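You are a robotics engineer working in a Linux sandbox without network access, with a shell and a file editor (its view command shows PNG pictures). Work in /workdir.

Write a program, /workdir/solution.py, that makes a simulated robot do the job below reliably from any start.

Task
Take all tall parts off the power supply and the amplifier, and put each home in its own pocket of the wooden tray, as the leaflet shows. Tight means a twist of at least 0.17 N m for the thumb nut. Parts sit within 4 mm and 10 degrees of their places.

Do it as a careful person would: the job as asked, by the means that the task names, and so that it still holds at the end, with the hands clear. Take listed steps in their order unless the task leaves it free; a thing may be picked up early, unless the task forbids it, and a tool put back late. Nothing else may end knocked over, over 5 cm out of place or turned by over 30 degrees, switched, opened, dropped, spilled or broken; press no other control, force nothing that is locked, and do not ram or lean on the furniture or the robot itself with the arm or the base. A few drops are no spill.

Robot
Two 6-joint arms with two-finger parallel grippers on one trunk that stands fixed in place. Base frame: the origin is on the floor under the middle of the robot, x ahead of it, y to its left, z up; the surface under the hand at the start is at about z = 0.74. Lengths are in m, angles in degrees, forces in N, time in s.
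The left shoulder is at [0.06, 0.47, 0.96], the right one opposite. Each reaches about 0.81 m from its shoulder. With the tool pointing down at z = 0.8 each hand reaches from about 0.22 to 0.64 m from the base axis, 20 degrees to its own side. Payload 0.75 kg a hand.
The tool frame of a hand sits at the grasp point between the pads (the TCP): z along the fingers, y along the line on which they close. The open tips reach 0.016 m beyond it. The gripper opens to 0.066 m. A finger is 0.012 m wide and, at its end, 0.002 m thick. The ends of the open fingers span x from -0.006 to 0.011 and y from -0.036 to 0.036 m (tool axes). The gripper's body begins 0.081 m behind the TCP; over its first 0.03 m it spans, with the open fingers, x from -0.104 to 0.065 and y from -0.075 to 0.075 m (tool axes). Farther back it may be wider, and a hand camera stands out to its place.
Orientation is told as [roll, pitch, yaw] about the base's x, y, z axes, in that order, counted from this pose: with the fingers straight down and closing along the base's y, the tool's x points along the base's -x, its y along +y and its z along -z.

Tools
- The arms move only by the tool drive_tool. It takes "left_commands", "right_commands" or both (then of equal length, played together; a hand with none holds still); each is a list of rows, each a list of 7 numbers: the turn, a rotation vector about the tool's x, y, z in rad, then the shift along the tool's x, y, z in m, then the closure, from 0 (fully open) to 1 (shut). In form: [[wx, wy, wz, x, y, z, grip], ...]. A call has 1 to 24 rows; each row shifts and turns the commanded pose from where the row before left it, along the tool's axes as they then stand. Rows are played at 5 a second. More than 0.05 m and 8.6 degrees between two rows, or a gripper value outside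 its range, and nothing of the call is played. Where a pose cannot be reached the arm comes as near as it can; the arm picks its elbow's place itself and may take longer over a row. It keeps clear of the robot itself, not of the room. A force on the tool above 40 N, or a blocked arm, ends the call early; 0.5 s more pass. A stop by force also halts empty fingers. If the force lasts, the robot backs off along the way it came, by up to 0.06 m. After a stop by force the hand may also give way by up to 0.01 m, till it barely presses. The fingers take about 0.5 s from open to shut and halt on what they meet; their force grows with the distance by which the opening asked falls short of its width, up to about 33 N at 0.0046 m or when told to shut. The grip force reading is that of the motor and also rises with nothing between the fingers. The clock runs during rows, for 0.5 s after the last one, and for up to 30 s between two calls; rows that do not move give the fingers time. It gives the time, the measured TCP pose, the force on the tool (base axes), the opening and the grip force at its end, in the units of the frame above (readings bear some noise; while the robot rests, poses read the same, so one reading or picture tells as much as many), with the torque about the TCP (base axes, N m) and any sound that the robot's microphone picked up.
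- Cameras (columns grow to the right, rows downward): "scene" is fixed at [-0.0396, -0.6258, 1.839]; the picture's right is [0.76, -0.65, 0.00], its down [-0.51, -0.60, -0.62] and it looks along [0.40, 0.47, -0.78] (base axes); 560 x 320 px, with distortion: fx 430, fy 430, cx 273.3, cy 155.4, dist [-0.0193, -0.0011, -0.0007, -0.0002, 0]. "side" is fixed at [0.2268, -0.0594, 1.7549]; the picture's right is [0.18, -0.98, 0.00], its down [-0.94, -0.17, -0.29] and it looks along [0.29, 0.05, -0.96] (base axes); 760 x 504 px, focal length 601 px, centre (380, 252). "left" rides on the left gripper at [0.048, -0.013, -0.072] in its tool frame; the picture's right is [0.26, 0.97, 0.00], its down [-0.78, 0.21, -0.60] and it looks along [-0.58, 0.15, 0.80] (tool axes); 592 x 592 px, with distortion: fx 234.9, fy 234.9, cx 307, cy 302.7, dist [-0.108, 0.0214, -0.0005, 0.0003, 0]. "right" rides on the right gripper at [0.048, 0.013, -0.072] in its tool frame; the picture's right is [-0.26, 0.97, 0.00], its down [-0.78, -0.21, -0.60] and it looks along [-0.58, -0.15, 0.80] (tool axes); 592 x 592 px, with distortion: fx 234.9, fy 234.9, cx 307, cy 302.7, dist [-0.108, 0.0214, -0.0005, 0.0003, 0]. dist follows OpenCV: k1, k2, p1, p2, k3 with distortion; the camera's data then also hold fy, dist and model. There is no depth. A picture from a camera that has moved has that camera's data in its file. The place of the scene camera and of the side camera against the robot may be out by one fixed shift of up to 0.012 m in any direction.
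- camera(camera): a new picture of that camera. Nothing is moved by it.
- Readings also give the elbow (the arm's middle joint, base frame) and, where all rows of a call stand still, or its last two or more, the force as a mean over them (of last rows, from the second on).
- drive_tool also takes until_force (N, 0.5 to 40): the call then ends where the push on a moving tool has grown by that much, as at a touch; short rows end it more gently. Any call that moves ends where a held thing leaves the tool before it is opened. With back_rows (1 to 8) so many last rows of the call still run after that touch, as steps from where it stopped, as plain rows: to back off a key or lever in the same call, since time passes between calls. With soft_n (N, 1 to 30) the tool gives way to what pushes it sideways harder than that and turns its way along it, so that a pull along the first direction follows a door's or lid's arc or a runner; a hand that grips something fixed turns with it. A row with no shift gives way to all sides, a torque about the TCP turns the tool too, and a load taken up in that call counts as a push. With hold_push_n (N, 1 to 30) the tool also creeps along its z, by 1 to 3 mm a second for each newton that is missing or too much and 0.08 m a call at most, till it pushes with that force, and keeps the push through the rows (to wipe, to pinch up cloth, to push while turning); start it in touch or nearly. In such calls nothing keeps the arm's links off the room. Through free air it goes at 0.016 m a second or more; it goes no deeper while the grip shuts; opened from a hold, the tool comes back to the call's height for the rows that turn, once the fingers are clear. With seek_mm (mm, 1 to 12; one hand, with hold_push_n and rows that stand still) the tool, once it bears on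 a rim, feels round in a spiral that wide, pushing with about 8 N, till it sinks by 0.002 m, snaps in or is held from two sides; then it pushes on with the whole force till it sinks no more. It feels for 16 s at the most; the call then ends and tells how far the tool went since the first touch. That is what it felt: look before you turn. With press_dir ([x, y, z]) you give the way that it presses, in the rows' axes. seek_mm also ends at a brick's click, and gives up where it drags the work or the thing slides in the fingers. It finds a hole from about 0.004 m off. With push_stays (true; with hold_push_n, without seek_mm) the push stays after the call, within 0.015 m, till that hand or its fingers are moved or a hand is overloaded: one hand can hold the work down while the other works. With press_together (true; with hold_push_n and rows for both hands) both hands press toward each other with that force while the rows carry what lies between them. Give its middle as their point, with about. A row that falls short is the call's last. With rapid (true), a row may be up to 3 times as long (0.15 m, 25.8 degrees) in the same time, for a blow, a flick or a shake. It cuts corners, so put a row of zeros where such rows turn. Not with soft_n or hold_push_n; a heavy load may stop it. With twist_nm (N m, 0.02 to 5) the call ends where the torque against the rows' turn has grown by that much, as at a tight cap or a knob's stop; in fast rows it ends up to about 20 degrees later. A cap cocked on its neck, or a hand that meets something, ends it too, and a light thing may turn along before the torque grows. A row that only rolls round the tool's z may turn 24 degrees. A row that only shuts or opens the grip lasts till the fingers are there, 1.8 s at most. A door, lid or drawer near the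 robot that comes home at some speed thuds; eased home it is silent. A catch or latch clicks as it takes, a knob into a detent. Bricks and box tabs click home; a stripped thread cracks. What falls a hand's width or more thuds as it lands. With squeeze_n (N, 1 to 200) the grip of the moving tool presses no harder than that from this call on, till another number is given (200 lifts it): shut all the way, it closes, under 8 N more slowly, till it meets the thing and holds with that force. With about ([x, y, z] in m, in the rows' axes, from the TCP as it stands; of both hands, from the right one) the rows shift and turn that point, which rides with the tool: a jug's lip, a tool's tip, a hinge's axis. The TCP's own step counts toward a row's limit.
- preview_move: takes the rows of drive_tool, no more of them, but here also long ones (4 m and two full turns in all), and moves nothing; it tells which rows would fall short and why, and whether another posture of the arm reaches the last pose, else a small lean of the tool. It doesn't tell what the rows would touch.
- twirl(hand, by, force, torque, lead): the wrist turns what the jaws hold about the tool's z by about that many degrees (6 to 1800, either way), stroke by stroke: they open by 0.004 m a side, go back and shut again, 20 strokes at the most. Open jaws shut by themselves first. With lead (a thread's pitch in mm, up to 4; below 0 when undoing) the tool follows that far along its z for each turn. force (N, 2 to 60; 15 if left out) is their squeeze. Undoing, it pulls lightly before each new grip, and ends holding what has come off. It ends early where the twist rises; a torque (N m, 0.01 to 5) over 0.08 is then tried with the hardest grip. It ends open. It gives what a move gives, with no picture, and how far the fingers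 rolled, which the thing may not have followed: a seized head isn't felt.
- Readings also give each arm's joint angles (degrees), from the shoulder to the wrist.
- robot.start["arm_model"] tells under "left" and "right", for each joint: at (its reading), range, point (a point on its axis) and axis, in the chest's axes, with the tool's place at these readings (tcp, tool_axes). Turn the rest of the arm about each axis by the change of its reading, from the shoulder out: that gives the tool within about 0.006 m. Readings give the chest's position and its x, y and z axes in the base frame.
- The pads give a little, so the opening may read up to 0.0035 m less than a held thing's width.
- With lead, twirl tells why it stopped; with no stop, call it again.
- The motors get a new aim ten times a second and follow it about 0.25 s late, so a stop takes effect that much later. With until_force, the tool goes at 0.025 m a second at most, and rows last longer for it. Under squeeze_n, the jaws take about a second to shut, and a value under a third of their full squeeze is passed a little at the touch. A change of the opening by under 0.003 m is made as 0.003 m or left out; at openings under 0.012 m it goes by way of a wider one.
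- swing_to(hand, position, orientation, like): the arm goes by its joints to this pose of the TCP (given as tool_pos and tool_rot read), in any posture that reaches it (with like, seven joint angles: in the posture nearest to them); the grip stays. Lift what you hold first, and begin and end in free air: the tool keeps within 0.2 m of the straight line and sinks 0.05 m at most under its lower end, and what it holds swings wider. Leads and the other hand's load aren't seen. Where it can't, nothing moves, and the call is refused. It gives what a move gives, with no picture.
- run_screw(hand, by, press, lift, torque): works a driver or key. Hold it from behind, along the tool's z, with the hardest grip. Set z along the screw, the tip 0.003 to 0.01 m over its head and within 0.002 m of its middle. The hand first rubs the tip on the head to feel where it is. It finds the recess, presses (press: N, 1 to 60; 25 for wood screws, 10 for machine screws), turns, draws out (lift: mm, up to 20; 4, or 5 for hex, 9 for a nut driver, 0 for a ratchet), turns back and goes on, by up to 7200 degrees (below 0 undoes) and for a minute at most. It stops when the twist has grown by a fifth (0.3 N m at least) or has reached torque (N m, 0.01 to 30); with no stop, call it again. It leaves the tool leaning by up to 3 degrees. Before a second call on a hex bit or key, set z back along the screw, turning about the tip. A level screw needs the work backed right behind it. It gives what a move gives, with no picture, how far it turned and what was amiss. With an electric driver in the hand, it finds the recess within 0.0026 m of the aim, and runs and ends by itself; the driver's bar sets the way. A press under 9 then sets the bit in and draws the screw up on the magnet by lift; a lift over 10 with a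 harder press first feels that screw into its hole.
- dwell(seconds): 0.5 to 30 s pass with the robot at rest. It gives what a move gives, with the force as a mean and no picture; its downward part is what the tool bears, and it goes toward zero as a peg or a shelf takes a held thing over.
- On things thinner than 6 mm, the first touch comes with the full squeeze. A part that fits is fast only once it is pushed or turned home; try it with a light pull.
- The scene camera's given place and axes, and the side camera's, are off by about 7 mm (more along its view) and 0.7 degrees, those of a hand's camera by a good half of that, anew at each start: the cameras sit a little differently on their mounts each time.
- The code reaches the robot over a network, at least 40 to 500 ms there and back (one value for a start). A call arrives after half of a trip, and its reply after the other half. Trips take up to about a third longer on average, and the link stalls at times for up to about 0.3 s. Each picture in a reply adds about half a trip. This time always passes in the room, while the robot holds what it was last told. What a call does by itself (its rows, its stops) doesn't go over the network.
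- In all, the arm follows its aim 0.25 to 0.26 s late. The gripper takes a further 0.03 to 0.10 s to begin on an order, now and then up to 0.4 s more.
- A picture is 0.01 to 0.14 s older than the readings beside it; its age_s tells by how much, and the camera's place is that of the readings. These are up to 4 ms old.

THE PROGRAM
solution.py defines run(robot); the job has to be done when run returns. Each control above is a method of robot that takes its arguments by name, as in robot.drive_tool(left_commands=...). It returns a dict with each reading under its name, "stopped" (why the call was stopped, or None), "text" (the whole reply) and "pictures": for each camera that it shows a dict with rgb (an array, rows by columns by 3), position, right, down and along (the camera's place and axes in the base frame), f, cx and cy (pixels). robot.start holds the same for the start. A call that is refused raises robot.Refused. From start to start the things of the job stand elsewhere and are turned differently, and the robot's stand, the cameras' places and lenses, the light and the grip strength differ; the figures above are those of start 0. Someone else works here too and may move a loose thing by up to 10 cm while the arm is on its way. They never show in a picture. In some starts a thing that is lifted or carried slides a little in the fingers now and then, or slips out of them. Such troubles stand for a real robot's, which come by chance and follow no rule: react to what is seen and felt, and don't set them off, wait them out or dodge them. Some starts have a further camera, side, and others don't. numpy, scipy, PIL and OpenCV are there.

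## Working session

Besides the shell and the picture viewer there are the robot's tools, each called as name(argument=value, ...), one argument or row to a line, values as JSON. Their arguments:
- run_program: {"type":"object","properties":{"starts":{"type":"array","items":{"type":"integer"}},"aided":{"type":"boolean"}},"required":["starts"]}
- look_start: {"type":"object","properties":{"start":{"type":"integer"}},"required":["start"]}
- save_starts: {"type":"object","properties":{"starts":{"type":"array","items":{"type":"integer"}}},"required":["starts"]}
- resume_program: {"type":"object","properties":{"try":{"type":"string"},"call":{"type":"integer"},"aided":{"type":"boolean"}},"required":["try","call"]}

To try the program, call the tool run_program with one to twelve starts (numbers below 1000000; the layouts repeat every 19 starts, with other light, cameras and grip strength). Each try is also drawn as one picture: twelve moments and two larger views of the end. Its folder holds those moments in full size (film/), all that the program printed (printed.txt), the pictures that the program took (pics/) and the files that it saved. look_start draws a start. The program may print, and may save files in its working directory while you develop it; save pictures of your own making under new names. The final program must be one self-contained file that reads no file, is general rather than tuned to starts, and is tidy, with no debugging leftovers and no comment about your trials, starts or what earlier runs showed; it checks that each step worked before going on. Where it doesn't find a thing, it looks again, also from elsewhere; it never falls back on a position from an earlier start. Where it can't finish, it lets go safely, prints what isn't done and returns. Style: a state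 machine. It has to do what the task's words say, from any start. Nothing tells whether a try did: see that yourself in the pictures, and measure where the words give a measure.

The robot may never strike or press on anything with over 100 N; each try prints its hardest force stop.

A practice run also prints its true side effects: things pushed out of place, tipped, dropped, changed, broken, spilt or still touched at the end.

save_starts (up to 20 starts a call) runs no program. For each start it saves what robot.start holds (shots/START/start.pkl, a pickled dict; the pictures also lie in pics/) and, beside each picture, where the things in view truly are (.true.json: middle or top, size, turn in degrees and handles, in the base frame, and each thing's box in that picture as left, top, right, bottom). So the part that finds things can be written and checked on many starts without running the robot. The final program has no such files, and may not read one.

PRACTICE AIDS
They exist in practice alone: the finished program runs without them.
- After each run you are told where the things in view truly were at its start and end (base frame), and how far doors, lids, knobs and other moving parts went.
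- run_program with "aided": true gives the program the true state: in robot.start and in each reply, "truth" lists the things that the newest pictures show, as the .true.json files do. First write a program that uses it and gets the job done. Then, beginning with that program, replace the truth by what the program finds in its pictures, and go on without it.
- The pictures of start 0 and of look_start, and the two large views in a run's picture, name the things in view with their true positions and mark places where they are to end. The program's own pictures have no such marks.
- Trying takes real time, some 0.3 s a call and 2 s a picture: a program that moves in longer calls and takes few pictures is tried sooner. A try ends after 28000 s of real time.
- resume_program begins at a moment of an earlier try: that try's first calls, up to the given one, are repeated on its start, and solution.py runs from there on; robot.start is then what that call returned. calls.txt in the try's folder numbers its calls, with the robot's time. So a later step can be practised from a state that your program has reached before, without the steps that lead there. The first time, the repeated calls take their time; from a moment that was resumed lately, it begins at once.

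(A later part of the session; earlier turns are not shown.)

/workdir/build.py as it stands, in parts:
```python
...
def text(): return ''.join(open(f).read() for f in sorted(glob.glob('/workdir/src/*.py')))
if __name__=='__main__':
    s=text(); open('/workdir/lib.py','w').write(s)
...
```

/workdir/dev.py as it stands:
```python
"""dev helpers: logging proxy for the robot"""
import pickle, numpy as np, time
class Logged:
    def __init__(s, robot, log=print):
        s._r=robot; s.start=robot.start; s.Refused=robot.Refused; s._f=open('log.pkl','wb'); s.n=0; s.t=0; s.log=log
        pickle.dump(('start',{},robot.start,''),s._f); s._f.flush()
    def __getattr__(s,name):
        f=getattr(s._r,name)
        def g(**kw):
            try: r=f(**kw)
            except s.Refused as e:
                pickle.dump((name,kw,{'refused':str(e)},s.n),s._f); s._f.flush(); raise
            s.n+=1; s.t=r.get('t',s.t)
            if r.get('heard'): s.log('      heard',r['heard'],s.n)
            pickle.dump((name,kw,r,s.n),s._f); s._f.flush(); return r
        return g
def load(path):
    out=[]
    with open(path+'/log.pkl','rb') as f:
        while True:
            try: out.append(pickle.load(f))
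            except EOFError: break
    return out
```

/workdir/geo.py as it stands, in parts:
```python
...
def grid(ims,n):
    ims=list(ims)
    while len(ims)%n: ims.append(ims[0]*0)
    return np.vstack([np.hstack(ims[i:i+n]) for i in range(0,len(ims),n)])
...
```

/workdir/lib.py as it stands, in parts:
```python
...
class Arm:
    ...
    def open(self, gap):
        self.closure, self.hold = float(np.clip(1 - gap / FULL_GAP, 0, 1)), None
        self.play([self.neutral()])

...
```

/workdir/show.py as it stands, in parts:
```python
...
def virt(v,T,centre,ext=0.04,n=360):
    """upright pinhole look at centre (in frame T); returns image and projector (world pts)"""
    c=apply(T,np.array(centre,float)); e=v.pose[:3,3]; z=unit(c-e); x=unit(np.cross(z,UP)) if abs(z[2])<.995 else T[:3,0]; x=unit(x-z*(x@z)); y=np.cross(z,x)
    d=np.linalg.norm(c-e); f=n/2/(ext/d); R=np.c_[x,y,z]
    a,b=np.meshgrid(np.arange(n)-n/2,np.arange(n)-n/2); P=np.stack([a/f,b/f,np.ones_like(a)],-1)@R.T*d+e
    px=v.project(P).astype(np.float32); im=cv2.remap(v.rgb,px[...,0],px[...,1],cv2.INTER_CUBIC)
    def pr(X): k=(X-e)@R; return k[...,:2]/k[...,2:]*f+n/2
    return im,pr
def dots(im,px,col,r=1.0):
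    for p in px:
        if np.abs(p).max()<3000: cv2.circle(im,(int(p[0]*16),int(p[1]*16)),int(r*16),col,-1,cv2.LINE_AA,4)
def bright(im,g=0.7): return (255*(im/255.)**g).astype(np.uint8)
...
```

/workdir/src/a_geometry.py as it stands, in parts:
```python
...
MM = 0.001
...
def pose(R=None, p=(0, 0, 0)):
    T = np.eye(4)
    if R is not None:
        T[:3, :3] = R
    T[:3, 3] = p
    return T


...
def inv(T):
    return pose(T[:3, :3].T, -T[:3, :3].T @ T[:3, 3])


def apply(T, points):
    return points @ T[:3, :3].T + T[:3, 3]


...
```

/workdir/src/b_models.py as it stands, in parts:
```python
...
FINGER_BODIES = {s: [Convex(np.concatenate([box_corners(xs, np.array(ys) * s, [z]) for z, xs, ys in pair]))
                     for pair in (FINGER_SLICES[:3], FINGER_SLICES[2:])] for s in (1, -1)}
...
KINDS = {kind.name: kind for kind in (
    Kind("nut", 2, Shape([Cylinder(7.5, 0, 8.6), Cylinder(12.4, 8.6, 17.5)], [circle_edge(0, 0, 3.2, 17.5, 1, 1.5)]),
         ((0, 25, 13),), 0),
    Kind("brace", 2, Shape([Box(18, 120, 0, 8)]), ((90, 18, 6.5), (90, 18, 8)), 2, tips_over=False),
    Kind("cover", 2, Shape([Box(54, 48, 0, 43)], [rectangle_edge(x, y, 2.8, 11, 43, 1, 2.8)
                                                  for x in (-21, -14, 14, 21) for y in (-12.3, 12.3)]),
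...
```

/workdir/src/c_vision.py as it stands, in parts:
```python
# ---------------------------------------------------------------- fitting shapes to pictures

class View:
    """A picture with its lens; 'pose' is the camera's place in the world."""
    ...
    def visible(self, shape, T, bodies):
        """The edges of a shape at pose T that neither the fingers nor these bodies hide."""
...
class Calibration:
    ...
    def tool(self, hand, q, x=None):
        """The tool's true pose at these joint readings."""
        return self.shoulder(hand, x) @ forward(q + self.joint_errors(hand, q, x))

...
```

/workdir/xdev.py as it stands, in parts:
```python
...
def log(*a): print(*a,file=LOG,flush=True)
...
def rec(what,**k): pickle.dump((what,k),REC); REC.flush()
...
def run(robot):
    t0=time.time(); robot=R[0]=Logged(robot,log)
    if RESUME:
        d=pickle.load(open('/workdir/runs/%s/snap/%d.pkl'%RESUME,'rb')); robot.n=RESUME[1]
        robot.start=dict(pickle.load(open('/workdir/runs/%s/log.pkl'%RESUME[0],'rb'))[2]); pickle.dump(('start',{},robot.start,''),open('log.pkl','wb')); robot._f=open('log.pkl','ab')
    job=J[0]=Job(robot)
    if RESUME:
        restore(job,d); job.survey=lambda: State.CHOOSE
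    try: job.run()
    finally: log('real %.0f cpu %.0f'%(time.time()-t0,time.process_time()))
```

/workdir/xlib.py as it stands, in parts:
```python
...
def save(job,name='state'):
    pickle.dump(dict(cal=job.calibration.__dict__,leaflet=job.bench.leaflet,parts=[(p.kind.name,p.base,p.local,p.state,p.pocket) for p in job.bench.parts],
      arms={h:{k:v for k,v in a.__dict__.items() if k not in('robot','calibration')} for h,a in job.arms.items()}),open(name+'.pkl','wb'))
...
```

```bash
cd /workdir && grep -v "miss\|mark" runs/012_start1/log.txt | cut -c1-140
```

```text
  survey 0 t 0
    fit cover [16, 18, 20, 22] 0.66 814 | 1.2 0.0 -1.9 | 0.1 -0.4 0.5
    fit cover [16, 18, 20, 22] 0.31 525 | 2.3 1.6 2.1 | -1.5 -0.3 5.2
    fit cover [16, 18, 20, 22] 0.37 821 | 3.3 -1.2 -4.9 | 0.4 1.0 2.1
    fit cover [16, 18, 20, 22] 0.20 542 | -1.8 0.1 -3.1 | 1.5 -1.6 -0.3
    fit cover [16, 18, 20, 22] 0.28 540 | -1.8 -4.5 0.1 | -10.4 2.3 4.4
    fit cover [16, 18, 20, 22] 0.37 823 | 3.1 2.8 -4.7 | 0.3 0.9 -12.9
    fit cover [16, 18, 20, 22] 0.23 522 | -2.8 -3.8 -1.7 | -8.2 -0.2 1.2
    fit cover [16, 18, 20, 22] 0.27 527 | 0.4 1.6 1.2 | -17.5 3.4 2.6
    fit cover [16, 18, 20, 22] 0.24 509 | -1.4 2.6 -2.3 | 5.9 0.8 4.6
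    fit cover [16, 18, 20, 22] 0.20 944 | -1.1 -6.1 0.1 | -3.1 0.8 1.5
    hunt cover [16, 18, 20, 22] 12s ('0.66', 814, [0.5741, 0.5081, 0.7596], 'tilt 0 yaw 75')
   tray [ 0.4863 -0.0175  0.752 ] -84.48
   supply [0.5109 0.3461 0.7466] -89.75
   amplifier [ 0.5136 -0.3441  0.7466] -89.79
   leaflet (array([0.668, 0.041, 0.74 ]), -2.8)
CHOOSE 41 t 100
  search 41 t 100
    fit cover [44, 46, 49] 0.49 802 | -0.9 -0.8 1.3 | -0.0 0.5 0.7
    fit cover [44, 46, 49] 0.48 562 | 1.1 1.5 -0.8 | 0.5 -0.0 1.2
    fit cover [44, 46, 49] 0.29 494 | -1.7 -4.9 -0.3 | -1.7 -7.4 1.1
    fit cover [44, 46, 49] 0.50 802 | 1.1 1.2 -0.5 | -0.1 0.2 1.2
    fit cover [44, 46, 49] 0.27 737 | 4.0 -0.6 -4.0 | -2.9 0.1 1.0
    fit cover [44, 46, 49] 0.26 611 | -1.2 0.3 -0.2 | -4.2 0.8 -12.4
    fit cover [44, 46, 49] 0.48 499 | 3.8 0.9 0.6 | -1.7 -12.7 0.2
    fit cover [44, 46, 49] 0.31 454 | -1.4 -2.7 0.1 | -7.0 1.3 -0.2
    fit cover [44, 46, 49] 0.41 448 | 0.7 -0.7 -2.3 | -1.7 -10.7 0.2
    fit cover [44, 46, 49] 0.34 462 | -0.8 1.0 2.0 | -1.8 -2.3 0.1
    fit cover [44, 46, 49] 0.22 688 | 5.1 -1.5 -3.9 | 4.1 6.9 2.7
    hunt cover [44, 46, 49] 16s ('0.50', 802, [0.5732, 0.5073, 0.761], 'tilt 0 yaw 76')
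CHOOSE 49 t 137
  => cover loose left lean -30 cost 2.4 (-20, 43.8, 57, 51)
  reach 49 t 137
    fit cover [52] 0.54 182 | 0.6 0.3 -0.7 | 0.1 -0.1 -0.2
  grip 52 t 162
    held 59 0.61 171 | -0.0 0.4 1.1 | 0.6 -0.1 0.2
  pull 59 t 173
  carry 61 t 178
    held 64 0.61 169 | -0.1 0.5 0.9 | 0.6 -1.1 0.2
  set_down 64 t 187
  release 68 t 195
    fit cover [73] 0.65 182 | 1.6 -0.3 -0.8 | 0.1 -0.1 0.4
CHOOSE 73 t 202
  => nut mounted left lean 0 cost 3.0 [0.479 0.089 0.752]
  reach 73 t 202
    fit nut [75] 0.70 76 | 0.1 0.0 -0.1 | -0.0 0.0 -0.0
  unscrew 75 t 209
  carry 153 t 446
    held 156 0.53 55 | -0.2 0.3 -0.9 | 0.2 0.5 0.0
  set_down 156 t 454
  release 158 t 459
    fit nut [163] 0.60 77 | -0.3 0.6 -0.1 | -0.0 0.0 -0.0
CHOOSE 163 t 465
  => nut loose left lean 10 cost 0.2 (-20, -43, 18, 18)
  reach 163 t 465
    fit nut [165] 0.72 77 | 0.0 0.2 -0.1 | 0.0 0.1 -0.0
  grip 165 t 468
    held 172 0.65 61 | -0.9 0.4 -0.9 | -0.0 0.3 0.1
  pull 172 t 478
  carry 174 t 483
    held 176 0.68 61 | -0.8 0.4 -0.9 | -0.0 0.4 0.1
  set_down 176 t 486
  release 180 t 494
    fit nut [185] 0.68 77 | 1.6 0.2 0.0 | 0.0 0.1 -0.0
CHOOSE 185 t 501
  => nut mounted left lean 0 cost 3.6 [0.419 0.032 0.752]
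  reach 185 t 501
    fit nut [187] 0.66 77 | 0.5 0.0 -0.1 | -0.0 0.0 -0.0
  unscrew 187 t 507
  carry 264 t 738
    held 267 0.58 51 | -0.4 0.3 -0.7 | 0.0 0.9 -0.0
  set_down 267 t 748
  release 269 t 753
    fit nut [274] 0.68 77 | 0.1 0.2 -0.1 | -0.0 0.0 -0.0
CHOOSE 274 t 759
  => nut loose right lean 20 cost 0.8 (-20, -6.1, 18, 18)
  reach 274 t 759
    fit nut [277] 0.60 81 | 0.2 0.4 0.0 | -0.1 0.1 0.0
  grip 277 t 770
    held 283 0.60 62 | 0.2 -0.1 -0.2 | 0.1 0.5 -0.0
  pull 283 t 780
  carry 285 t 784
    held 287 0.55 62 | 0.0 -0.1 0.2 | 0.1 0.4 -0.0
  set_down 287 t 787
  release 291 t 796
    fit nut [296] 0.64 77 | 0.3 1.3 -0.0 | -0.0 0.1 -0.0
CHOOSE 296 t 804
  => brace mounted left lean 10 cost 4.7 [ 0.376 -0.03   0.74 ]
  reach 296 t 804
    fit brace [299] 0.66 219 | 0.7 -0.0 -0.0 | 0.1 0.1 -0.0
  grip 299 t 813
    held 307 0.54 130 | 3.3 0.2 -2.3 | -0.1 -1.3 0.2
  pull 307 t 826
  carry 309 t 831
    held 311 0.59 138 | -0.9 0.7 0.8 | 0.6 -0.8 -0.2
  set_down 311 t 836
  release 313 t 842
    fit brace [318] 0.59 219 | -0.3 0.4 -0.1 | 0.0 -0.3 0.2
CHOOSE 318 t 848
  => brace loose right lean -10 cost 1.7 (39, 8, 21, 123)
  reach 318 t 848
    fit brace [321] 0.55 138 | -0.4 1.2 -0.0 | -0.0 0.0 0.0
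  grip 321 t 859
  !! grip brace 329 the fingers didn't close on the brace
  recover 329 t 874
CHOOSE 330 t 878
  search 330 t 878
    fit brace [333, 335, 338] 0.25 644 | 8.7 -0.9 4.1 | 2.1 -2.7 -3.4
    fit brace [333, 335, 338] 0.59 644 | 0.6 0.3 0.9 | -0.0 0.3 -1.7
    fit brace [333, 335, 338] 0.37 644 | -3.7 -3.3 -0.1 | -8.4 5.9 0.2
    fit brace [333, 335, 338] 0.37 644 | -3.9 -5.8 -0.4 | -8.3 6.4 0.1
    fit brace [333, 335, 338] 0.37 598 | -3.9 -1.1 -1.0 | -9.7 7.5 -0.7
    fit brace [333, 335, 338] 0.50 631 | 1.0 -2.6 1.0 | 0.0 0.6 -1.7
    fit brace [333, 335, 338] 0.59 567 | 3.1 -0.5 -3.5 | -0.7 20.3 5.5
    fit brace [333, 335, 338] 0.35 558 | -4.3 -1.9 0.5 | -9.3 7.2 -0.5
    fit brace [333, 335, 338] 0.36 509 | -0.3 -1.2 -1.5 | -4.7 6.2 3.7
    fit brace [333, 335, 338] 0.34 644 | 1.4 4.4 -1.0 | 3.9 -2.1 0.1
    fit brace [333, 335, 338] 0.44 575 | -0.1 1.0 1.2 | 2.7 4.8 7.5
    hunt brace [333, 335, 338] 8s ('0.59', 567, [0.4144, -0.0124, 0.7525], 'tilt 20 yaw 6')
CHOOSE 338 t 896
  => narrow coil mounted right lean -30 cost 3.1 (-84, -26.2, 37.3, 37.3)
  reach 338 t 896
    fit narrow coil [340] 0.55 50 | 0.2 0.7 -0.1 | 0.0 -0.0 0.0
  grip 340 t 910
    held 347 0.50 40 | -0.6 0.0 0.2 | -0.0 -0.3 -0.0
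  pull 347 t 921
      heard pop 348
  carry 349 t 926
    held 352 0.40 39 | -0.6 0.2 0.1 | -0.0 -0.1 -0.0
  set_down 352 t 934
  release 355 t 940
    fit narrow coil [360] 0.70 50 | 0.2 0.0 0.1 | 0.0 0.0 -0.0
CHOOSE 360 t 948
  => narrow coil mounted right lean 0 cost 3.2 [0.374 0.004 0.74 ]
  reach 360 t 948
    fit narrow coil [363] 0.41 50 | 0.2 0.2 0.0 | 0.0 -0.0 -0.0
  grip 363 t 956
    held 369 0.37 38 | -1.5 0.1 1.0 | 0.0 3.2 0.0
  pull 369 t 965
      heard pop 370
  carry 371 t 970
    held 373 0.44 38 | -0.1 -0.0 -0.0 | -0.0 1.5 -0.0
  set_down 373 t 976
  release 377 t 984
    fit narrow coil [382] 0.35 50 | 0.3 1.3 0.1 | 0.0 -0.0 -0.0
CHOOSE 382 t 991
  => narrow coil loose left lean 0 cost 0.2 (-132, -26.2, 37.3, 37.3)
  reach 382 t 991
    fit narrow coil [385] 0.45 50 | 1.1 -0.4 0.0 | -0.0 -0.0 -0.0
  grip 385 t 1002
  !! grip narrow coil 390 the fingers didn't get down round the narrow coil
  recover 390 t 1012
CHOOSE 392 t 1017
  search 392 t 1017
    fit narrow coil [395, 397, 400] 0.41 150 | -2.5 -2.8 0.7 | -3.4 3.5 -0.0
    fit narrow coil [395, 397, 400] 0.42 150 | 1.8 0.8 1.5 | -4.9 3.6 0.0
    fit narrow coil [395, 397, 400] 0.35 117 | -0.7 -0.6 0.3 | -1.2 2.4 -0.0
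    fit narrow coil [395, 397, 400] 0.22 136 | 4.7 4.1 2.4 | 0.1 -1.8 -0.0
    fit narrow coil [395, 397, 400] 0.34 150 | -3.4 -0.2 -3.0 | 1.1 -6.5 0.0
    fit narrow coil [395, 397, 400] 0.28 124 | 1.9 2.2 -0.9 | -1.4 -2.4 -0.0
    fit narrow coil [395, 397, 400] 0.23 145 | 6.1 1.0 0.5 | 0.7 -0.0 -0.0
    fit narrow coil [395, 397, 400] 0.30 121 | 3.4 -0.9 -2.1 | 0.5 4.2 -0.0
    fit narrow coil [395, 397, 400] 0.26 124 | -0.3 -3.4 -0.3 | -0.6 -6.4 0.0
    fit narrow coil [395, 397, 400] 0.22 124 | -1.2 0.3 3.0 | -2.1 -2.4 0.0
    fit narrow coil [395, 397, 400] 0.20 119 | 0.9 6.8 -5.5 | 4.4 1.6 0.0
    hunt narrow coil [395, 397, 400] 2s ('0.42', 150, [0.3746, 0.009, 0.7488], 'tilt 6 yaw -0')
CHOOSE 400 t 1034
  => narrow coil loose left lean 0 cost 0.2 (-132, -26.2, 37.3, 37.3)
  reach 400 t 1034
    fit narrow coil [402] 0.46 50 | 2.2 0.4 0.1 | 0.0 -0.0 0.0
  grip 402 t 1040
  !! grip narrow coil 408 the fingers didn't get down round the narrow coil
  recover 408 t 1051
CHOOSE 410 t 1056
  search 410 t 1056
    fit narrow coil [413, 415, 418] 0.42 150 | -2.5 -0.4 -0.1 | -4.2 1.8 0.1
    fit narrow coil [413, 415, 418] 0.42 150 | 0.6 -0.2 -1.1 | -0.6 -3.2 0.0
    fit narrow coil [413, 415, 418] 0.37 117 | -2.0 0.1 0.0 | -1.0 4.1 0.0
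    fit narrow coil [413, 415, 418] 0.33 129 | -1.2 0.8 -1.7 | 0.4 -0.2 -0.0
    fit narrow coil [413, 415, 418] 0.22 136 | 1.6 2.7 2.9 | -0.1 1.2 0.0
    fit narrow coil [413, 415, 418] 0.28 125 | 2.2 -0.3 -1.2 | 2.0 5.5 0.0
    fit narrow coil [413, 415, 418] 0.29 125 | 1.2 0.2 -2.8 | 4.0 4.4 0.0
    fit narrow coil [413, 415, 418] 0.30 139 | -4.5 -0.9 -5.4 | -0.0 2.7 -0.0
    fit narrow coil [413, 415, 418] 0.23 115 | -2.2 -1.5 -2.2 | 0.3 2.1 0.0
    fit narrow coil [413, 415, 418] 0.31 150 | 2.5 -4.2 0.7 | 1.7 3.4 0.0
    fit narrow coil [413, 415, 418] 0.22 126 | -1.2 -4.9 5.4 | 3.1 1.2 -0.0
    hunt narrow coil [413, 415, 418] 2s ('0.42', 150, [0.3745, 0.0082, 0.7462], 'tilt 3 yaw 0')
CHOOSE 418 t 1075
  => narrow coil loose left lean 0 cost 0.2 (-132, -26.2, 37.3, 37.3)
  reach 418 t 1075
    fit narrow coil [420] 0.37 50 | 1.6 0.2 0.1 | -0.0 -0.0 -0.0
  grip 420 t 1080
  !! grip narrow coil 425 the fingers didn't get down round the narrow coil
  recover 425 t 1090
CHOOSE 427 t 1095
  search 427 t 1095
    fit narrow coil [430, 432, 435] 0.42 150 | -1.6 -0.7 -0.4 | -4.4 0.5 -0.3
    fit narrow coil [430, 432, 435] 0.42 150 | 1.8 -0.1 -0.2 | 2.8 -4.6 0.0
    fit narrow coil [430, 432, 435] 0.36 119 | -0.3 0.3 0.5 | 0.3 3.6 -0.0
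    fit narrow coil [430, 432, 435] 0.35 128 | -0.2 2.1 -1.6 | -0.2 -0.2 0.0
    fit narrow coil [430, 432, 435] 0.24 139 | 0.4 0.6 -0.7 | -0.9 2.7 -0.0
    fit narrow coil [430, 432, 435] 0.27 127 | 1.4 -1.8 -3.3 | -0.3 11.2 0.0
    fit narrow coil [430, 432, 435] 0.29 150 | 1.8 -7.0 0.9 | -1.2 0.4 -0.0
    fit narrow coil [430, 432, 435] 0.19 126 | -2.1 -3.8 5.1 | 1.9 0.7 0.0
    fit narrow coil [430, 432, 435] 0.30 138 | -4.5 -2.0 -4.1 | 1.7 2.3 0.0
    fit narrow coil [430, 432, 435] 0.22 112 | -3.4 2.4 -3.1 | -2.0 -0.8 -0.0
    fit narrow coil [430, 432, 435] 0.27 115 | -0.9 -3.6 1.1 | 8.3 0.4 0.0
    hunt narrow coil [430, 432, 435] 2s ('0.42', 150, [0.3749, 0.0073, 0.7471], 'tilt 5 yaw -0')
CHOOSE 435 t 1112
  => narrow coil loose left lean 0 cost 0.2 (-132, -26.2, 37.3, 37.3)
  reach 435 t 1112
    fit narrow coil [437] 0.38 50 | 2.6 1.4 0.2 | -0.0 -0.0 -0.0
  grip 437 t 1118
    held 444 0.29 41 | 0.7 -0.0 -1.1 | 0.0 -2.1 -0.0
  pull 444 t 1129
  carry 446 t 1134
    held 448 0.37 40 | -2.8 0.1 -1.7 | -0.0 -0.7 0.0
  set_down 448 t 1136
  release 452 t 1145
    fit narrow coil [457] 0.57 50 | 1.5 -1.1 0.1 | -0.0 0.0 0.0
CHOOSE 457 t 1152
  => wide coil mounted left lean 0 cost 0.0 (-186, -26.3, 49.2, 49.2)
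  reach 457 t 1152
    fit wide coil [459] 0.39 69 | 0.1 -0.0 -0.0 | -0.0 0.0 0.0
  grip 459 t 1156
    held 465 0.43 54 | -1.2 -0.1 1.5 | 0.1 0.2 -0.0
  pull 465 t 1166
      heard pop 466
  carry 467 t 1171
    held 469 0.55 56 | 0.4 0.2 3.1 | 0.1 3.0 0.0
  set_down 469 t 1174
    held 474 0.52 56 | 0.5 0.2 2.8 | 0.3 3.0 0.0
    held 479 0.53 56 | 0.6 0.2 2.6 | 0.3 4.4 0.0
    held 485 0.57 56 | 0.6 0.2 2.4 | 0.1 3.8 0.0
    held 490 0.52 56 | 0.5 0.2 2.3 | 0.1 1.7 0.0
    held 495 0.57 56 | 0.6 0.2 2.2 | 0.2 2.0 0.0
    held 501 0.57 56 | 0.7 0.2 2.1 | 0.1 2.9 0.0
    held 507 0.58 56 | 0.7 0.3 2.1 | 0.0 1.1 0.0
    held 513 0.58 56 | 0.7 0.2 2.1 | 0.2 2.4 0.0
  !! set_down wide coil 513 the wide coil doesn't go into its pocket
  recover 513 t 1253
  carry 514 t 1256
    held 516 0.55 56 | 0.1 -0.1 3.3 | 0.3 3.8 -0.0
  set_down 516 t 1258
    held 520 0.60 56 | 0.8 0.2 1.9 | 0.2 2.6 0.0
    held 525 0.58 57 | 0.8 0.3 1.7 | 0.0 1.2 0.0
    held 531 0.59 56 | 0.9 0.2 1.8 | 0.2 2.0 0.0
    held 536 0.56 56 | 0.9 0.2 1.6 | 0.2 3.8 0.0
    held 541 0.57 56 | 0.9 0.2 1.7 | 0.2 3.1 0.0
    held 545 0.56 56 | 0.1 0.1 3.0 | -0.2 1.0 0.0
    held 551 0.58 56 | 0.9 0.2 1.8 | 0.2 1.9 0.0
    held 557 0.61 56 | -0.5 0.3 2.7 | -0.1 5.2 0.0
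  !! set_down wide coil 557 the wide coil doesn't go into its pocket
  recover 557 t 1331
  carry 558 t 1334
    held 560 0.54 56 | -0.1 0.1 1.9 | -0.0 6.9 0.0
  set_down 560 t 1336
    held 566 0.57 56 | 1.0 0.2 1.6 | 0.3 3.0 0.0
    held 570 0.58 56 | 0.9 0.2 1.6 | 0.1 2.2 0.0
  release 574 t 1362
    fit wide coil [579] 0.47 69 | 0.3 0.8 -0.1 | 0.0 0.1 0.0
CHOOSE 579 t 1369
  => choke mounted left lean 0 cost 0.1 (-132, 35.6, 33, 27)
  reach 579 t 1369
    fit choke [581] 0.68 141 | 0.6 -0.0 -0.0 | -0.0 -0.1 0.2
  grip 581 t 1373
    held 590 0.66 100 | -0.7 0.5 -0.6 | 0.2 -1.1 -0.0
  pull 590 t 1387
      heard pop 591
  carry 592 t 1392
    held 594 0.72 100 | -0.8 0.5 -0.3 | 0.0 -0.8 -0.1
  set_down 594 t 1395
  release 596 t 1400
    fit choke [601] 0.65 141 | 1.0 0.4 0.1 | -0.0 -0.1 0.3
CHOOSE 601 t 1406
  => choke mounted left lean -10 cost 1.3 (-84, 35.6, 33, 27)
  reach 601 t 1406
    fit choke [604] 0.59 144 | -1.0 0.5 -0.2 | -0.1 0.1 -0.1
  grip 604 t 1415
    held 611 0.65 110 | -1.3 0.7 -0.4 | 0.2 -0.6 0.5
  pull 611 t 1426
      heard pop 612
  carry 613 t 1431
    held 615 0.59 107 | -1.0 0.6 -0.8 | -0.2 -0.2 0.1
  set_down 615 t 1435
  release 619 t 1444
    fit choke [624] 0.65 164 | 2.1 0.1 -0.2 | -0.2 0.2 0.5
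CHOOSE 624 t 1451
  => transformer mounted left lean 0 cost 0.2 (-186, 35.5, 44, 37)
  reach 624 t 1451
    fit transformer [627] 0.56 177 | -0.2 -0.1 -0.0 | -0.1 -0.2 -0.1
  grip 627 t 1461
    held 632 0.57 163 | -0.1 0.6 0.4 | -0.0 -0.4 0.4
  pull 632 t 1469
      heard pop 633
  carry 634 t 1474
    held 636 0.61 164 | 0.1 0.7 0.2 | 0.3 -0.7 0.3
  set_down 636 t 1476
  release 640 t 1485
    fit transformer [645] 0.61 176 | -0.1 0.3 0.1 | -0.1 0.3 -0.4
CHOOSE 645 t 1492
  => short block mounted right lean 0 cost 0.0 (158, -40, 19, 23)
  reach 645 t 1492
    fit short block [648] 0.45 84 | 0.4 -0.3 0.0 | 0.1 0.1 0.6
  grip 648 t 1500
      heard pop 652
    held 653 0.59 78 | 0.4 0.0 -2.7 | 0.0 -3.8 0.0
  pull 653 t 1508
  carry 655 t 1512
    held 657 0.60 82 | 0.9 0.0 0.4 | 0.0 2.1 -0.1
  set_down 657 t 1516
  release 661 t 1525
    fit short block [666] 0.57 96 | 0.3 -0.5 0.1 | -0.1 0.1 -0.3
CHOOSE 666 t 1532
  => slim capacitor mounted right lean 0 cost 0.0 (196, -14, 16, 16)
  reach 666 t 1532
    fit slim capacitor [668] 0.60 74 | 0.8 -0.1 0.0 | -0.1 -0.1 0.0
  grip 668 t 1536
    held 673 0.57 41 | -1.7 -0.1 0.7 | -0.3 -2.0 -0.0
  pull 673 t 1543
      heard pop 674
  carry 675 t 1548
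    held 677 0.55 41 | -1.4 -0.2 0.4 | 0.1 -3.8 -0.0
  set_down 677 t 1552
    held 683 0.52 41 | -1.5 -0.2 0.7 | -0.1 -3.8 -0.0
    held 689 0.59 41 | -1.6 -0.2 0.8 | -0.4 -3.2 -0.0
  release 692 t 1581
    fit slim capacitor [697] 0.65 74 | 1.3 0.7 0.1 | -0.1 0.1 -0.0
CHOOSE 697 t 1588
  => slim capacitor mounted right lean 0 cost 0.0 (196, 30, 16, 16)
  reach 697 t 1588
    fit slim capacitor [699] 0.58 74 | 0.3 0.2 0.1 | 0.1 0.0 -0.0
  grip 699 t 1591
      heard pop 705
    held 706 0.57 41 | -1.0 -0.2 0.7 | 0.1 -1.7 0.0
  pull 706 t 1602
  carry 708 t 1608
    held 710 0.57 41 | -1.2 -0.2 1.3 | -0.0 -0.4 0.0
  set_down 710 t 1610
  release 714 t 1618
    fit slim capacitor [719] 0.69 74 | 0.3 0.6 0.0 | -0.0 0.0 -0.0
CHOOSE 719 t 1626
  => long block mounted right lean 0 cost 0.0 (118, 8, 21, 59)
  reach 719 t 1626
    fit long block [721] 0.44 157 | 0.1 -0.3 -0.2 | 0.0 0.1 0.1
  grip 721 t 1629
    held 728 0.41 157 | -4.5 -0.2 -0.3 | -0.7 11.3 0.6
  pull 728 t 1641
      heard pop 729
  carry 730 t 1645
    held 732 0.43 155 | -3.2 -0.4 4.8 | -0.6 8.9 0.9
  set_down 732 t 1650
  release 735 t 1657
    fit long block [740] 0.45 157 | 1.5 0.8 -0.2 | -0.1 0.1 -0.3
CHOOSE 740 t 1664
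  => long block mounted right lean 10 cost 0.4 (80, 8, 21, 59)
  reach 740 t 1664
    fit long block [742] 0.45 157 | 0.1 -0.1 -0.0 | 0.1 0.1 -0.1
  grip 742 t 1668
    held 747 0.49 157 | -1.8 -0.2 2.0 | 0.0 6.8 0.4
  pull 747 t 1676
      heard pop 748
  carry 749 t 1680
    held 751 0.48 157 | -1.7 -0.3 1.8 | -0.2 7.2 0.4
  set_down 751 t 1684
  release 755 t 1693
    fit long block [760] 0.45 157 | 1.2 0.5 -0.2 | -0.1 0.1 0.1
CHOOSE 760 t 1700
  => fat capacitor mounted right lean 0 cost 0.0 (158, 3, 25, 25)
  reach 760 t 1700
    fit fat capacitor [762] 0.48 121 | 0.8 0.1 0.0 | -0.2 -0.2 0.0
  grip 762 t 1704
      heard pop 767
    held 768 0.52 85 | -1.0 -0.1 -0.3 | 0.2 -2.8 -0.0
  pull 768 t 1714
  carry 770 t 1718
    held 772 0.63 87 | -0.2 -0.0 -1.1 | 0.2 -1.0 -0.0
  set_down 772 t 1722
  release 776 t 1731
    fit fat capacitor [781] 0.62 120 | -0.3 -1.7 -0.0 | 0.3 -0.0 0.0
CHOOSE 781 t 1738
  => fat capacitor mounted right lean 0 cost 0.1 (158, 44, 25, 25)
  reach 781 t 1738
    fit fat capacitor [783] 0.53 119 | 0.9 0.2 0.1 | -0.0 -0.2 0.0
  grip 783 t 1742
    held 790 0.48 92 | -1.1 -0.1 -0.5 | -0.1 -2.7 -0.0
  pull 790 t 1753
      heard pop 791
  carry 792 t 1757
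    held 794 0.59 94 | -0.6 0.0 -0.9 | -0.3 -1.3 0.0
  set_down 794 t 1761
  release 798 t 1770
    fit fat capacitor [803] 0.62 120 | -0.7 -1.6 -0.0 | 0.2 -0.1 0.0
CHOOSE 803 t 1777
  inspect 803 t 1777
  finish 803 t 1777
real 1079 cpu 78
```

```bash
cd /workdir && cat t2.py show.py geo.py | head -120; awk '/CHOOSE 318/,/CHOOSE 330/' runs/012_start1/log.txt; awk '/CHOOSE 382/,/CHOOSE 392/' runs/012_start1/log.txt;  awk '/CHOOSE 457/,/recover 513/' runs/012_start1/log.txt
```

```text
import sys
from dev import load
L=load(sys.argv[1])
for c,kw,r,t in L[-int(sys.argv[2]):]:
    print(c,str(kw)[:200]); print('\n'.join(l for l in r.get('text','').split('\n') if not l.startswith(('right','chest','left_elbow'))))
from lib import *
import pickle, geo
def virt(v,T,centre,ext=0.04,n=360):
    """upright pinhole look at centre (in frame T); returns image and projector (world pts)"""
    c=apply(T,np.array(centre,float)); e=v.pose[:3,3]; z=unit(c-e); x=unit(np.cross(z,UP)) if abs(z[2])<.995 else T[:3,0]; x=unit(x-z*(x@z)); y=np.cross(z,x)
    d=np.linalg.norm(c-e); f=n/2/(ext/d); R=np.c_[x,y,z]
    a,b=np.meshgrid(np.arange(n)-n/2,np.arange(n)-n/2); P=np.stack([a/f,b/f,np.ones_like(a)],-1)@R.T*d+e
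    px=v.project(P).astype(np.float32); im=cv2.remap(v.rgb,px[...,0],px[...,1],cv2.INTER_CUBIC)
    def pr(X): k=(X-e)@R; return k[...,:2]/k[...,2:]*f+n/2
    return im,pr
def dots(im,px,col,r=1.0):
    for p in px:
        if np.abs(p).max()<3000: cv2.circle(im,(int(p[0]*16),int(p[1]*16)),int(r*16),col,-1,cv2.LINE_AA,4)
def bright(im,g=0.7): return (255*(im/255.)**g).astype(np.uint8)
_V=None
def views():
    global _V
    if _V is None: _V=pickle.load(open('/workdir/views.pkl','rb'))
    return _V
def seen_from(board,local,centre,k=6,need_own=True):
    """views in which a place on a board is well seen: [(view,T)]"""
    out=[]
    for d in views():
        if board in('supply','amplifier') and (BOARD_OF[d['hand']]!=board or (need_own and not d['own'])): continue
        v=View(d['pic']); v.pose=d['pose']; T=(d['marks'][board] if isinstance(board,str) else board(d))@local
        v.fingers=[(b,d['tool']@pose(None,(0,s*FULL_GAP/2,0)),2*MM) for s in (1,-1) for b in FINGER_BODIES[s]]
        pts=apply(T,box_corners((-12,12),(-12,12),(-12,12))+centre)
        if not v.inside(v.project(pts)).all() or (apply(inv(v.pose),pts)[:,2]<.02).any(): continue
        if any(b.hides(apply(inv(p),v.pose[:3,3]),apply(inv(p),pts),m).any() for b,p,m in v.fingers): continue
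        out.append((np.linalg.norm(apply(T,np.array(centre))-v.pose[:3,3]),v,T))
    out.sort(key=lambda x:x[0]); return [(v,T) for _,v,T in out[:k]]
def panel(board,local,shape,centre,ext,k=5,n=340):
    ims=[]
    for v,T in seen_from(board,local,centre,k):
        im,pr=virt(v,T,centre,ext,n); im=bright(im)
        if shape is not None: dots(im,pr(apply(T,v.visible(shape,T,[]).at)),(0,255,0))
        ims.append(im)
    while len(ims)<k: ims.append(np.zeros((n,n,3),np.uint8))
    return np.hstack(ims)
def at(x,y,z=0): return pose(None,np.array([x,y,z])*MM)
import numpy as np, cv2
from scipy.spatial.transform import Rotation as Rot
R0=np.diag([-1.,1,-1])
def rot(r): return Rot.from_euler('xyz',r,degrees=True).as_matrix()@R0
def camR(p): 
    M=np.array([p['right'],p['down'],p['along']]).T
    u,_,v=np.linalg.svd(M); return u@v
def K(p): return np.array([[p['f'],0,p['cx']],[0,p.get('fy',p['f']),p['cy']],[0,0,1]])
def proj(p,X,R=None,t=None):
    R=camR(p) if R is None else R; t=np.array(p['position']) if t is None else t
    c=(np.asarray(X,float)-t)@R
    z=np.maximum(c[...,2],1e-4); x=c[...,0]/z; y=c[...,1]/z
    d=p.get('dist',np.zeros(5)); r2=np.minimum(x*x+y*y,30); k=1+d[0]*r2+d[1]*r2*r2
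    xd=x*k+2*d[2]*x*y+d[3]*(r2+2*x*x); yd=y*k+d[2]*(r2+2*y*y)+2*d[3]*x*y
    return np.stack([p['f']*xd+p['cx'],p.get('fy',p['f'])*yd+p['cy']],-1)
def plane_view(p,o,u,v,w,h,res,R=None,t=None,interp=cv2.INTER_CUBIC):
    a,b=np.meshgrid((np.arange(int(w/res))+.5)*res-w/2,(np.arange(int(h/res))+.5)*res-h/2)
    X=np.array(o)+a[...,None]*np.array(u)+b[...,None]*np.array(v)
    q=proj(p,X,R,t).astype(np.float32)
    return cv2.remap(p['rgb'],q[...,0],q[...,1],interp)
def grid(ims,n):
    ims=list(ims)
    while len(ims)%n: ims.append(ims[0]*0)
    return np.vstack([np.hstack(ims[i:i+n]) for i in range(0,len(ims),n)])
def save(name,im): cv2.imwrite('/workdir/v/'+name+'.png',im[:,:,::-1] if im.ndim==3 else im)
def Rz(a): c,s=np.cos(a),np.sin(a); return np.array([[c,-s,0],[s,c,0],[0,0,1]])
def Ry(a): c,s=np.cos(a),np.sin(a); return np.array([[c,0,s],[0,1,0],[-s,0,c]])
def Rx(a): c,s=np.cos(a),np.sin(a); return np.array([[1,0,0],[0,c,-s],[0,s,c]])
SGN={'left':1,'right':-1}
UP=np.array([0.05955,0,0.3]); FORE=0.3; HAND=0.1998
def joints(h,r):
    q=np.radians(r[h+'_joint angles']); s=-SGN[h]
    return np.array([s*q[0],q[1],q[3],s*q[4],q[5],s*q[6]])
def fk(h,q):
    S=np.array([0.06,0.47*SGN[h],0.96])
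    A=Rz(q[0])@Ry(q[1]); E=S+A@UP; B=A@Ry(q[2]); W=E+B[:,2]*FORE
    R=B@Rz(q[3])@Ry(q[4])@Rz(q[5])
    return W+R[:,2]*HAND,R
def ik(h,p,R):
    S=np.array([0.06,0.47*SGN[h],0.96]); w=p-R[:,2]*HAND-S
    az=np.arctan2(w[1],w[0]); r=np.hypot(w[0],w[1]); d=np.linalg.norm(w); U=np.linalg.norm(UP); o=np.arctan2(UP[0],UP[2])
    b=np.arccos(np.clip((d*d-U*U-FORE**2)/(2*U*FORE),-1,1))
    a=np.arctan2(r,w[2])-np.arctan2(FORE*np.sin(b),U+FORE*np.cos(b))
    q1=a-o; q2=b+o
    M=(Rz(az)@Ry(q1+q2)).T@R
    return np.array([az,q1,q2,np.arctan2(M[1,2],M[0,2]),np.arccos(M[2,2]),np.arctan2(M[2,1],-M[2,0])])
CHOOSE 318 t 848
  => brace loose right lean -10 cost 1.7 (39, 8, 21, 123)
  reach 318 t 848
      mark tray 321 0.78 256 -1.0 -0.4 -1.1 -0.1 -0.0 0.1
    fit brace [321] 0.55 138 | -0.4 1.2 -0.0 | -0.0 0.0 0.0
  grip 321 t 859
      miss -0.6 2.1 1.2 c 323
      miss 0.8 -2.2 -4.2 c 324
      miss 1.2 2.3 2.6 c 326
      miss 2.2 -1.2 -3.0 c 327
      miss 1.6 3.5 3.5 c 328
  !! grip brace 329 the fingers didn't close on the brace
  recover 329 t 874
CHOOSE 330 t 878
CHOOSE 382 t 991
  => narrow coil loose left lean 0 cost 0.2 (-132, -26.2, 37.3, 37.3)
  reach 382 t 991
      mark tray 385 0.79 107 -0.1 0.3 -0.1 -0.0 0.0 -0.0
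    fit narrow coil [385] 0.45 50 | 1.1 -0.4 0.0 | -0.0 -0.0 -0.0
  grip 385 t 1002
      miss 0.6 -1.5 -0.3 c 387
      miss -0.7 1.0 4.0 c 388
      miss 0.7 -1.4 3.9 c 389
      miss 0.9 -1.2 3.9 c 390
  !! grip narrow coil 390 the fingers didn't get down round the narrow coil
  recover 390 t 1012
CHOOSE 392 t 1017
CHOOSE 457 t 1152
  => wide coil mounted left lean 0 cost 0.0 (-186, -26.3, 49.2, 49.2)
  reach 457 t 1152
      mark tray 459 0.84 58 0.1 1.6 -0.1 0.1 0.0 0.1
      mark supp 459 0.72 171 -0.1 0.1 -0.1 -0.0 0.0 -0.1
    fit wide coil [459] 0.39 69 | 0.1 -0.0 -0.0 | -0.0 0.0 0.0
  grip 459 t 1156
      miss -1.5 2.2 -1.1 c 461
      miss -0.4 1.1 -1.3 c 462
      miss 1.1 0.3 -0.4 c 463
      miss 1.1 0.3 -0.4 c 463
    held 465 0.43 54 | -1.2 -0.1 1.5 | 0.1 0.2 -0.0
  pull 465 t 1166
      heard pop 466
  carry 467 t 1171
      mark tray 469 0.80 82 0.2 0.3 0.3 0.0 -0.0 0.0
      mark supp 469 0.42 66 -0.1 0.1 0.1 0.0 0.0 -0.0
    held 469 0.55 56 | 0.4 0.2 3.1 | 0.1 3.0 0.0
  set_down 469 t 1174
      miss 1.9 -1.6 0.6 c 470
      miss 0.0 -0.3 -0.9 c 471
      miss 2.8 -0.8 5.1 c 472
      mark tray 474 0.76 95 0.3 0.2 0.1 0.0 -0.0 0.0
      mark supp 474 0.41 51 0.1 0.1 -0.2 -0.0 -0.0 -0.0
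    held 474 0.52 56 | 0.5 0.2 2.8 | 0.3 3.0 0.0
      miss 1.0 -0.5 -1.4 c 475
      miss -0.5 0.6 -1.2 c 476
      miss 0.0 0.9 4.8 c 477
      mark tray 479 0.79 97 0.1 0.2 -0.1 -0.0 0.0 0.0
      mark supp 479 0.41 53 0.0 -0.1 -0.2 -0.0 -0.0 -0.0
    held 479 0.53 56 | 0.6 0.2 2.6 | 0.3 4.4 0.0
      miss 0.7 0.8 0.6 c 480
      miss 1.2 0.2 -0.3 c 481
      miss 0.0 -2.2 4.4 c 483
      mark tray 485 0.79 90 0.3 0.0 -0.1 -0.0 -0.0 0.0
      mark supp 485 0.42 52 0.0 -0.2 -0.2 -0.0 -0.0 0.0
    held 485 0.57 56 | 0.6 0.2 2.4 | 0.1 3.8 0.0
      miss -1.7 -0.8 0.2 c 486
      miss 0.1 -0.8 0.2 c 487
      miss 1.1 -1.2 4.3 c 488
      mark tray 490 0.79 91 0.3 0.3 0.3 0.0 -0.0 0.0
      mark supp 490 0.42 57 0.0 0.1 0.0 0.0 -0.0 -0.0
    held 490 0.52 56 | 0.5 0.2 2.3 | 0.1 1.7 0.0
      miss 0.9 -1.1 1.2 c 491
      miss -0.7 -0.2 -1.6 c 492
      miss 0.9 -0.5 4.2 c 493
      mark tray 495 0.77 95 0.3 0.4 0.1 0.0 -0.0 0.0
      mark supp 495 0.43 52 0.1 0.1 -0.1 -0.0 -0.0 -0.0
    held 495 0.57 56 | 0.6 0.2 2.2 | 0.2 2.0 0.0
      miss -0.7 0.9 -0.8 c 496
      miss 1.3 -1.0 -0.5 c 497
      miss 1.6 -0.2 4.1 c 499
      mark tray 501 0.76 90 0.5 0.4 0.4 0.1 -0.1 0.0
      mark supp 501 0.43 47 -0.7 0.2 0.8 0.0 0.1 -0.0
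    held 501 0.57 56 | 0.7 0.2 2.1 | 0.1 2.9 0.0
      miss 1.4 -0.6 1.4 c 502
      miss -1.2 1.1 -0.6 c 503
      miss 2.1 -1.0 4.1 c 505
      mark tray 507 0.78 97 0.2 0.2 -0.0 0.0 -0.0 0.0
      mark supp 507 0.43 53 0.0 -0.1 -0.2 -0.0 -0.0 0.0
    held 507 0.58 56 | 0.7 0.3 2.1 | 0.0 1.1 0.0
      miss -1.6 1.3 -1.1 c 508
      miss 1.4 -1.3 -0.5 c 509
      miss 2.4 -0.4 4.0 c 511
      mark tray 513 0.74 89 0.4 0.3 0.2 0.0 -0.0 -0.0
      mark supp 513 0.40 51 0.1 0.1 -0.1 -0.0 -0.0 -0.0
    held 513 0.58 56 | 0.7 0.2 2.1 | 0.2 2.4 0.0
  !! set_down wide coil 513 the wide coil doesn't go into its pocket
  recover 513 t 1253
```

```bash
cd /workdir && cat > rv.py <<'EOF'
"""view records of a run"""
from show import *
import sys
from dev import load
def recs(run):
    out=[]
    with open('/workdir/runs/%s/rec.pkl'%run,'rb') as f:
        while True:
            try: out.append(pickle.load(f))
            except EOFError: return out
_P={}
def pics(run):
    if run not in _P:
        d={}
        with open('/workdir/runs/%s/log.pkl'%run,'rb') as f:
            while True:
                try: c,kw,r,n=pickle.load(f)
                except EOFError: break
                if c=='camera': d[n]=r['pictures'][kw['camera']]
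        _P.clear(); _P[run]=d
    return _P[run]
def mk(run,vi):
    v=View(pics(run)[vi['call']]); v.pose=vi['pose']; v.tool=vi['tool']; v.gap=vi['gap']; v.hand=vi['hand']; v.call=vi['call']
    v.fingers=[(body, v.tool @ pose(None, (0, s * v.gap / 2, 0)), 1.5 * MM) for s in (1, -1) for body in FINGER_BODIES[s]]
    return v
def tile(v,kind,T,ext=None,n=330,label='',guess=None,bodies=[]):
    ext=ext or max(0.028,np.linalg.norm(np.ptp(kind.corners,axis=0))*0.6)
    im,pr=virt(v,T,kind.middle,ext,n); im=bright(im)
    if guess is not None: dots(im,pr(apply(guess,v.visible(kind.shape,guess,bodies).at)),(255,0,255),0.8)
    dots(im,pr(apply(T,v.visible(kind.shape,T,bodies).at)),(0,255,0),0.9)
    cv2.putText(im,label,(3,14),0,0.45,(255,255,0),1,cv2.LINE_AA); return im
def tiles(run,calls,guess=False):
    ims=[]; R=recs(run)
    for c in calls:
        best=None
        for w,k in R:
            vs=[k['view']] if w=='held' else k['views']
            for vi in vs:
                if vi['call']==c and k['fit'] is not None and (best is None or w=='hunt' or (best[0]!='hunt' and k.get('support',0)>best[1].get('support',0))): best=w,k,vi
        if best is None: print('none',c); continue
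        w,k,vi=best; v=mk(run,vi)
        g=(v.tool@inv(k['grasp']) if w=='held' else k.get('guess')) if guess else None
        ims.append(tile(v,KINDS[k['kind']],k['fit'],label='%d %s %.2f'%(c,w,k.get('support',0)),guess=g))
    return ims
if __name__=='__main__':
    a=sys.argv[2:]; g='g' in a; raw='raw' in a; a=[int(x) for x in a if x.isdigit()]
    if raw: geo.save('rv',geo.grid([bright(pics(sys.argv[1])[c]['rgb']) for c in a],min(len(a),3)))
    else: geo.save('rv',geo.grid(tiles(sys.argv[1],a,g),min(len(a),4)))
EOF
python3 rv.py 012_start1 360 382 385 395 397 400 437 444 459 465 469 579
```

```text
(no output)
```

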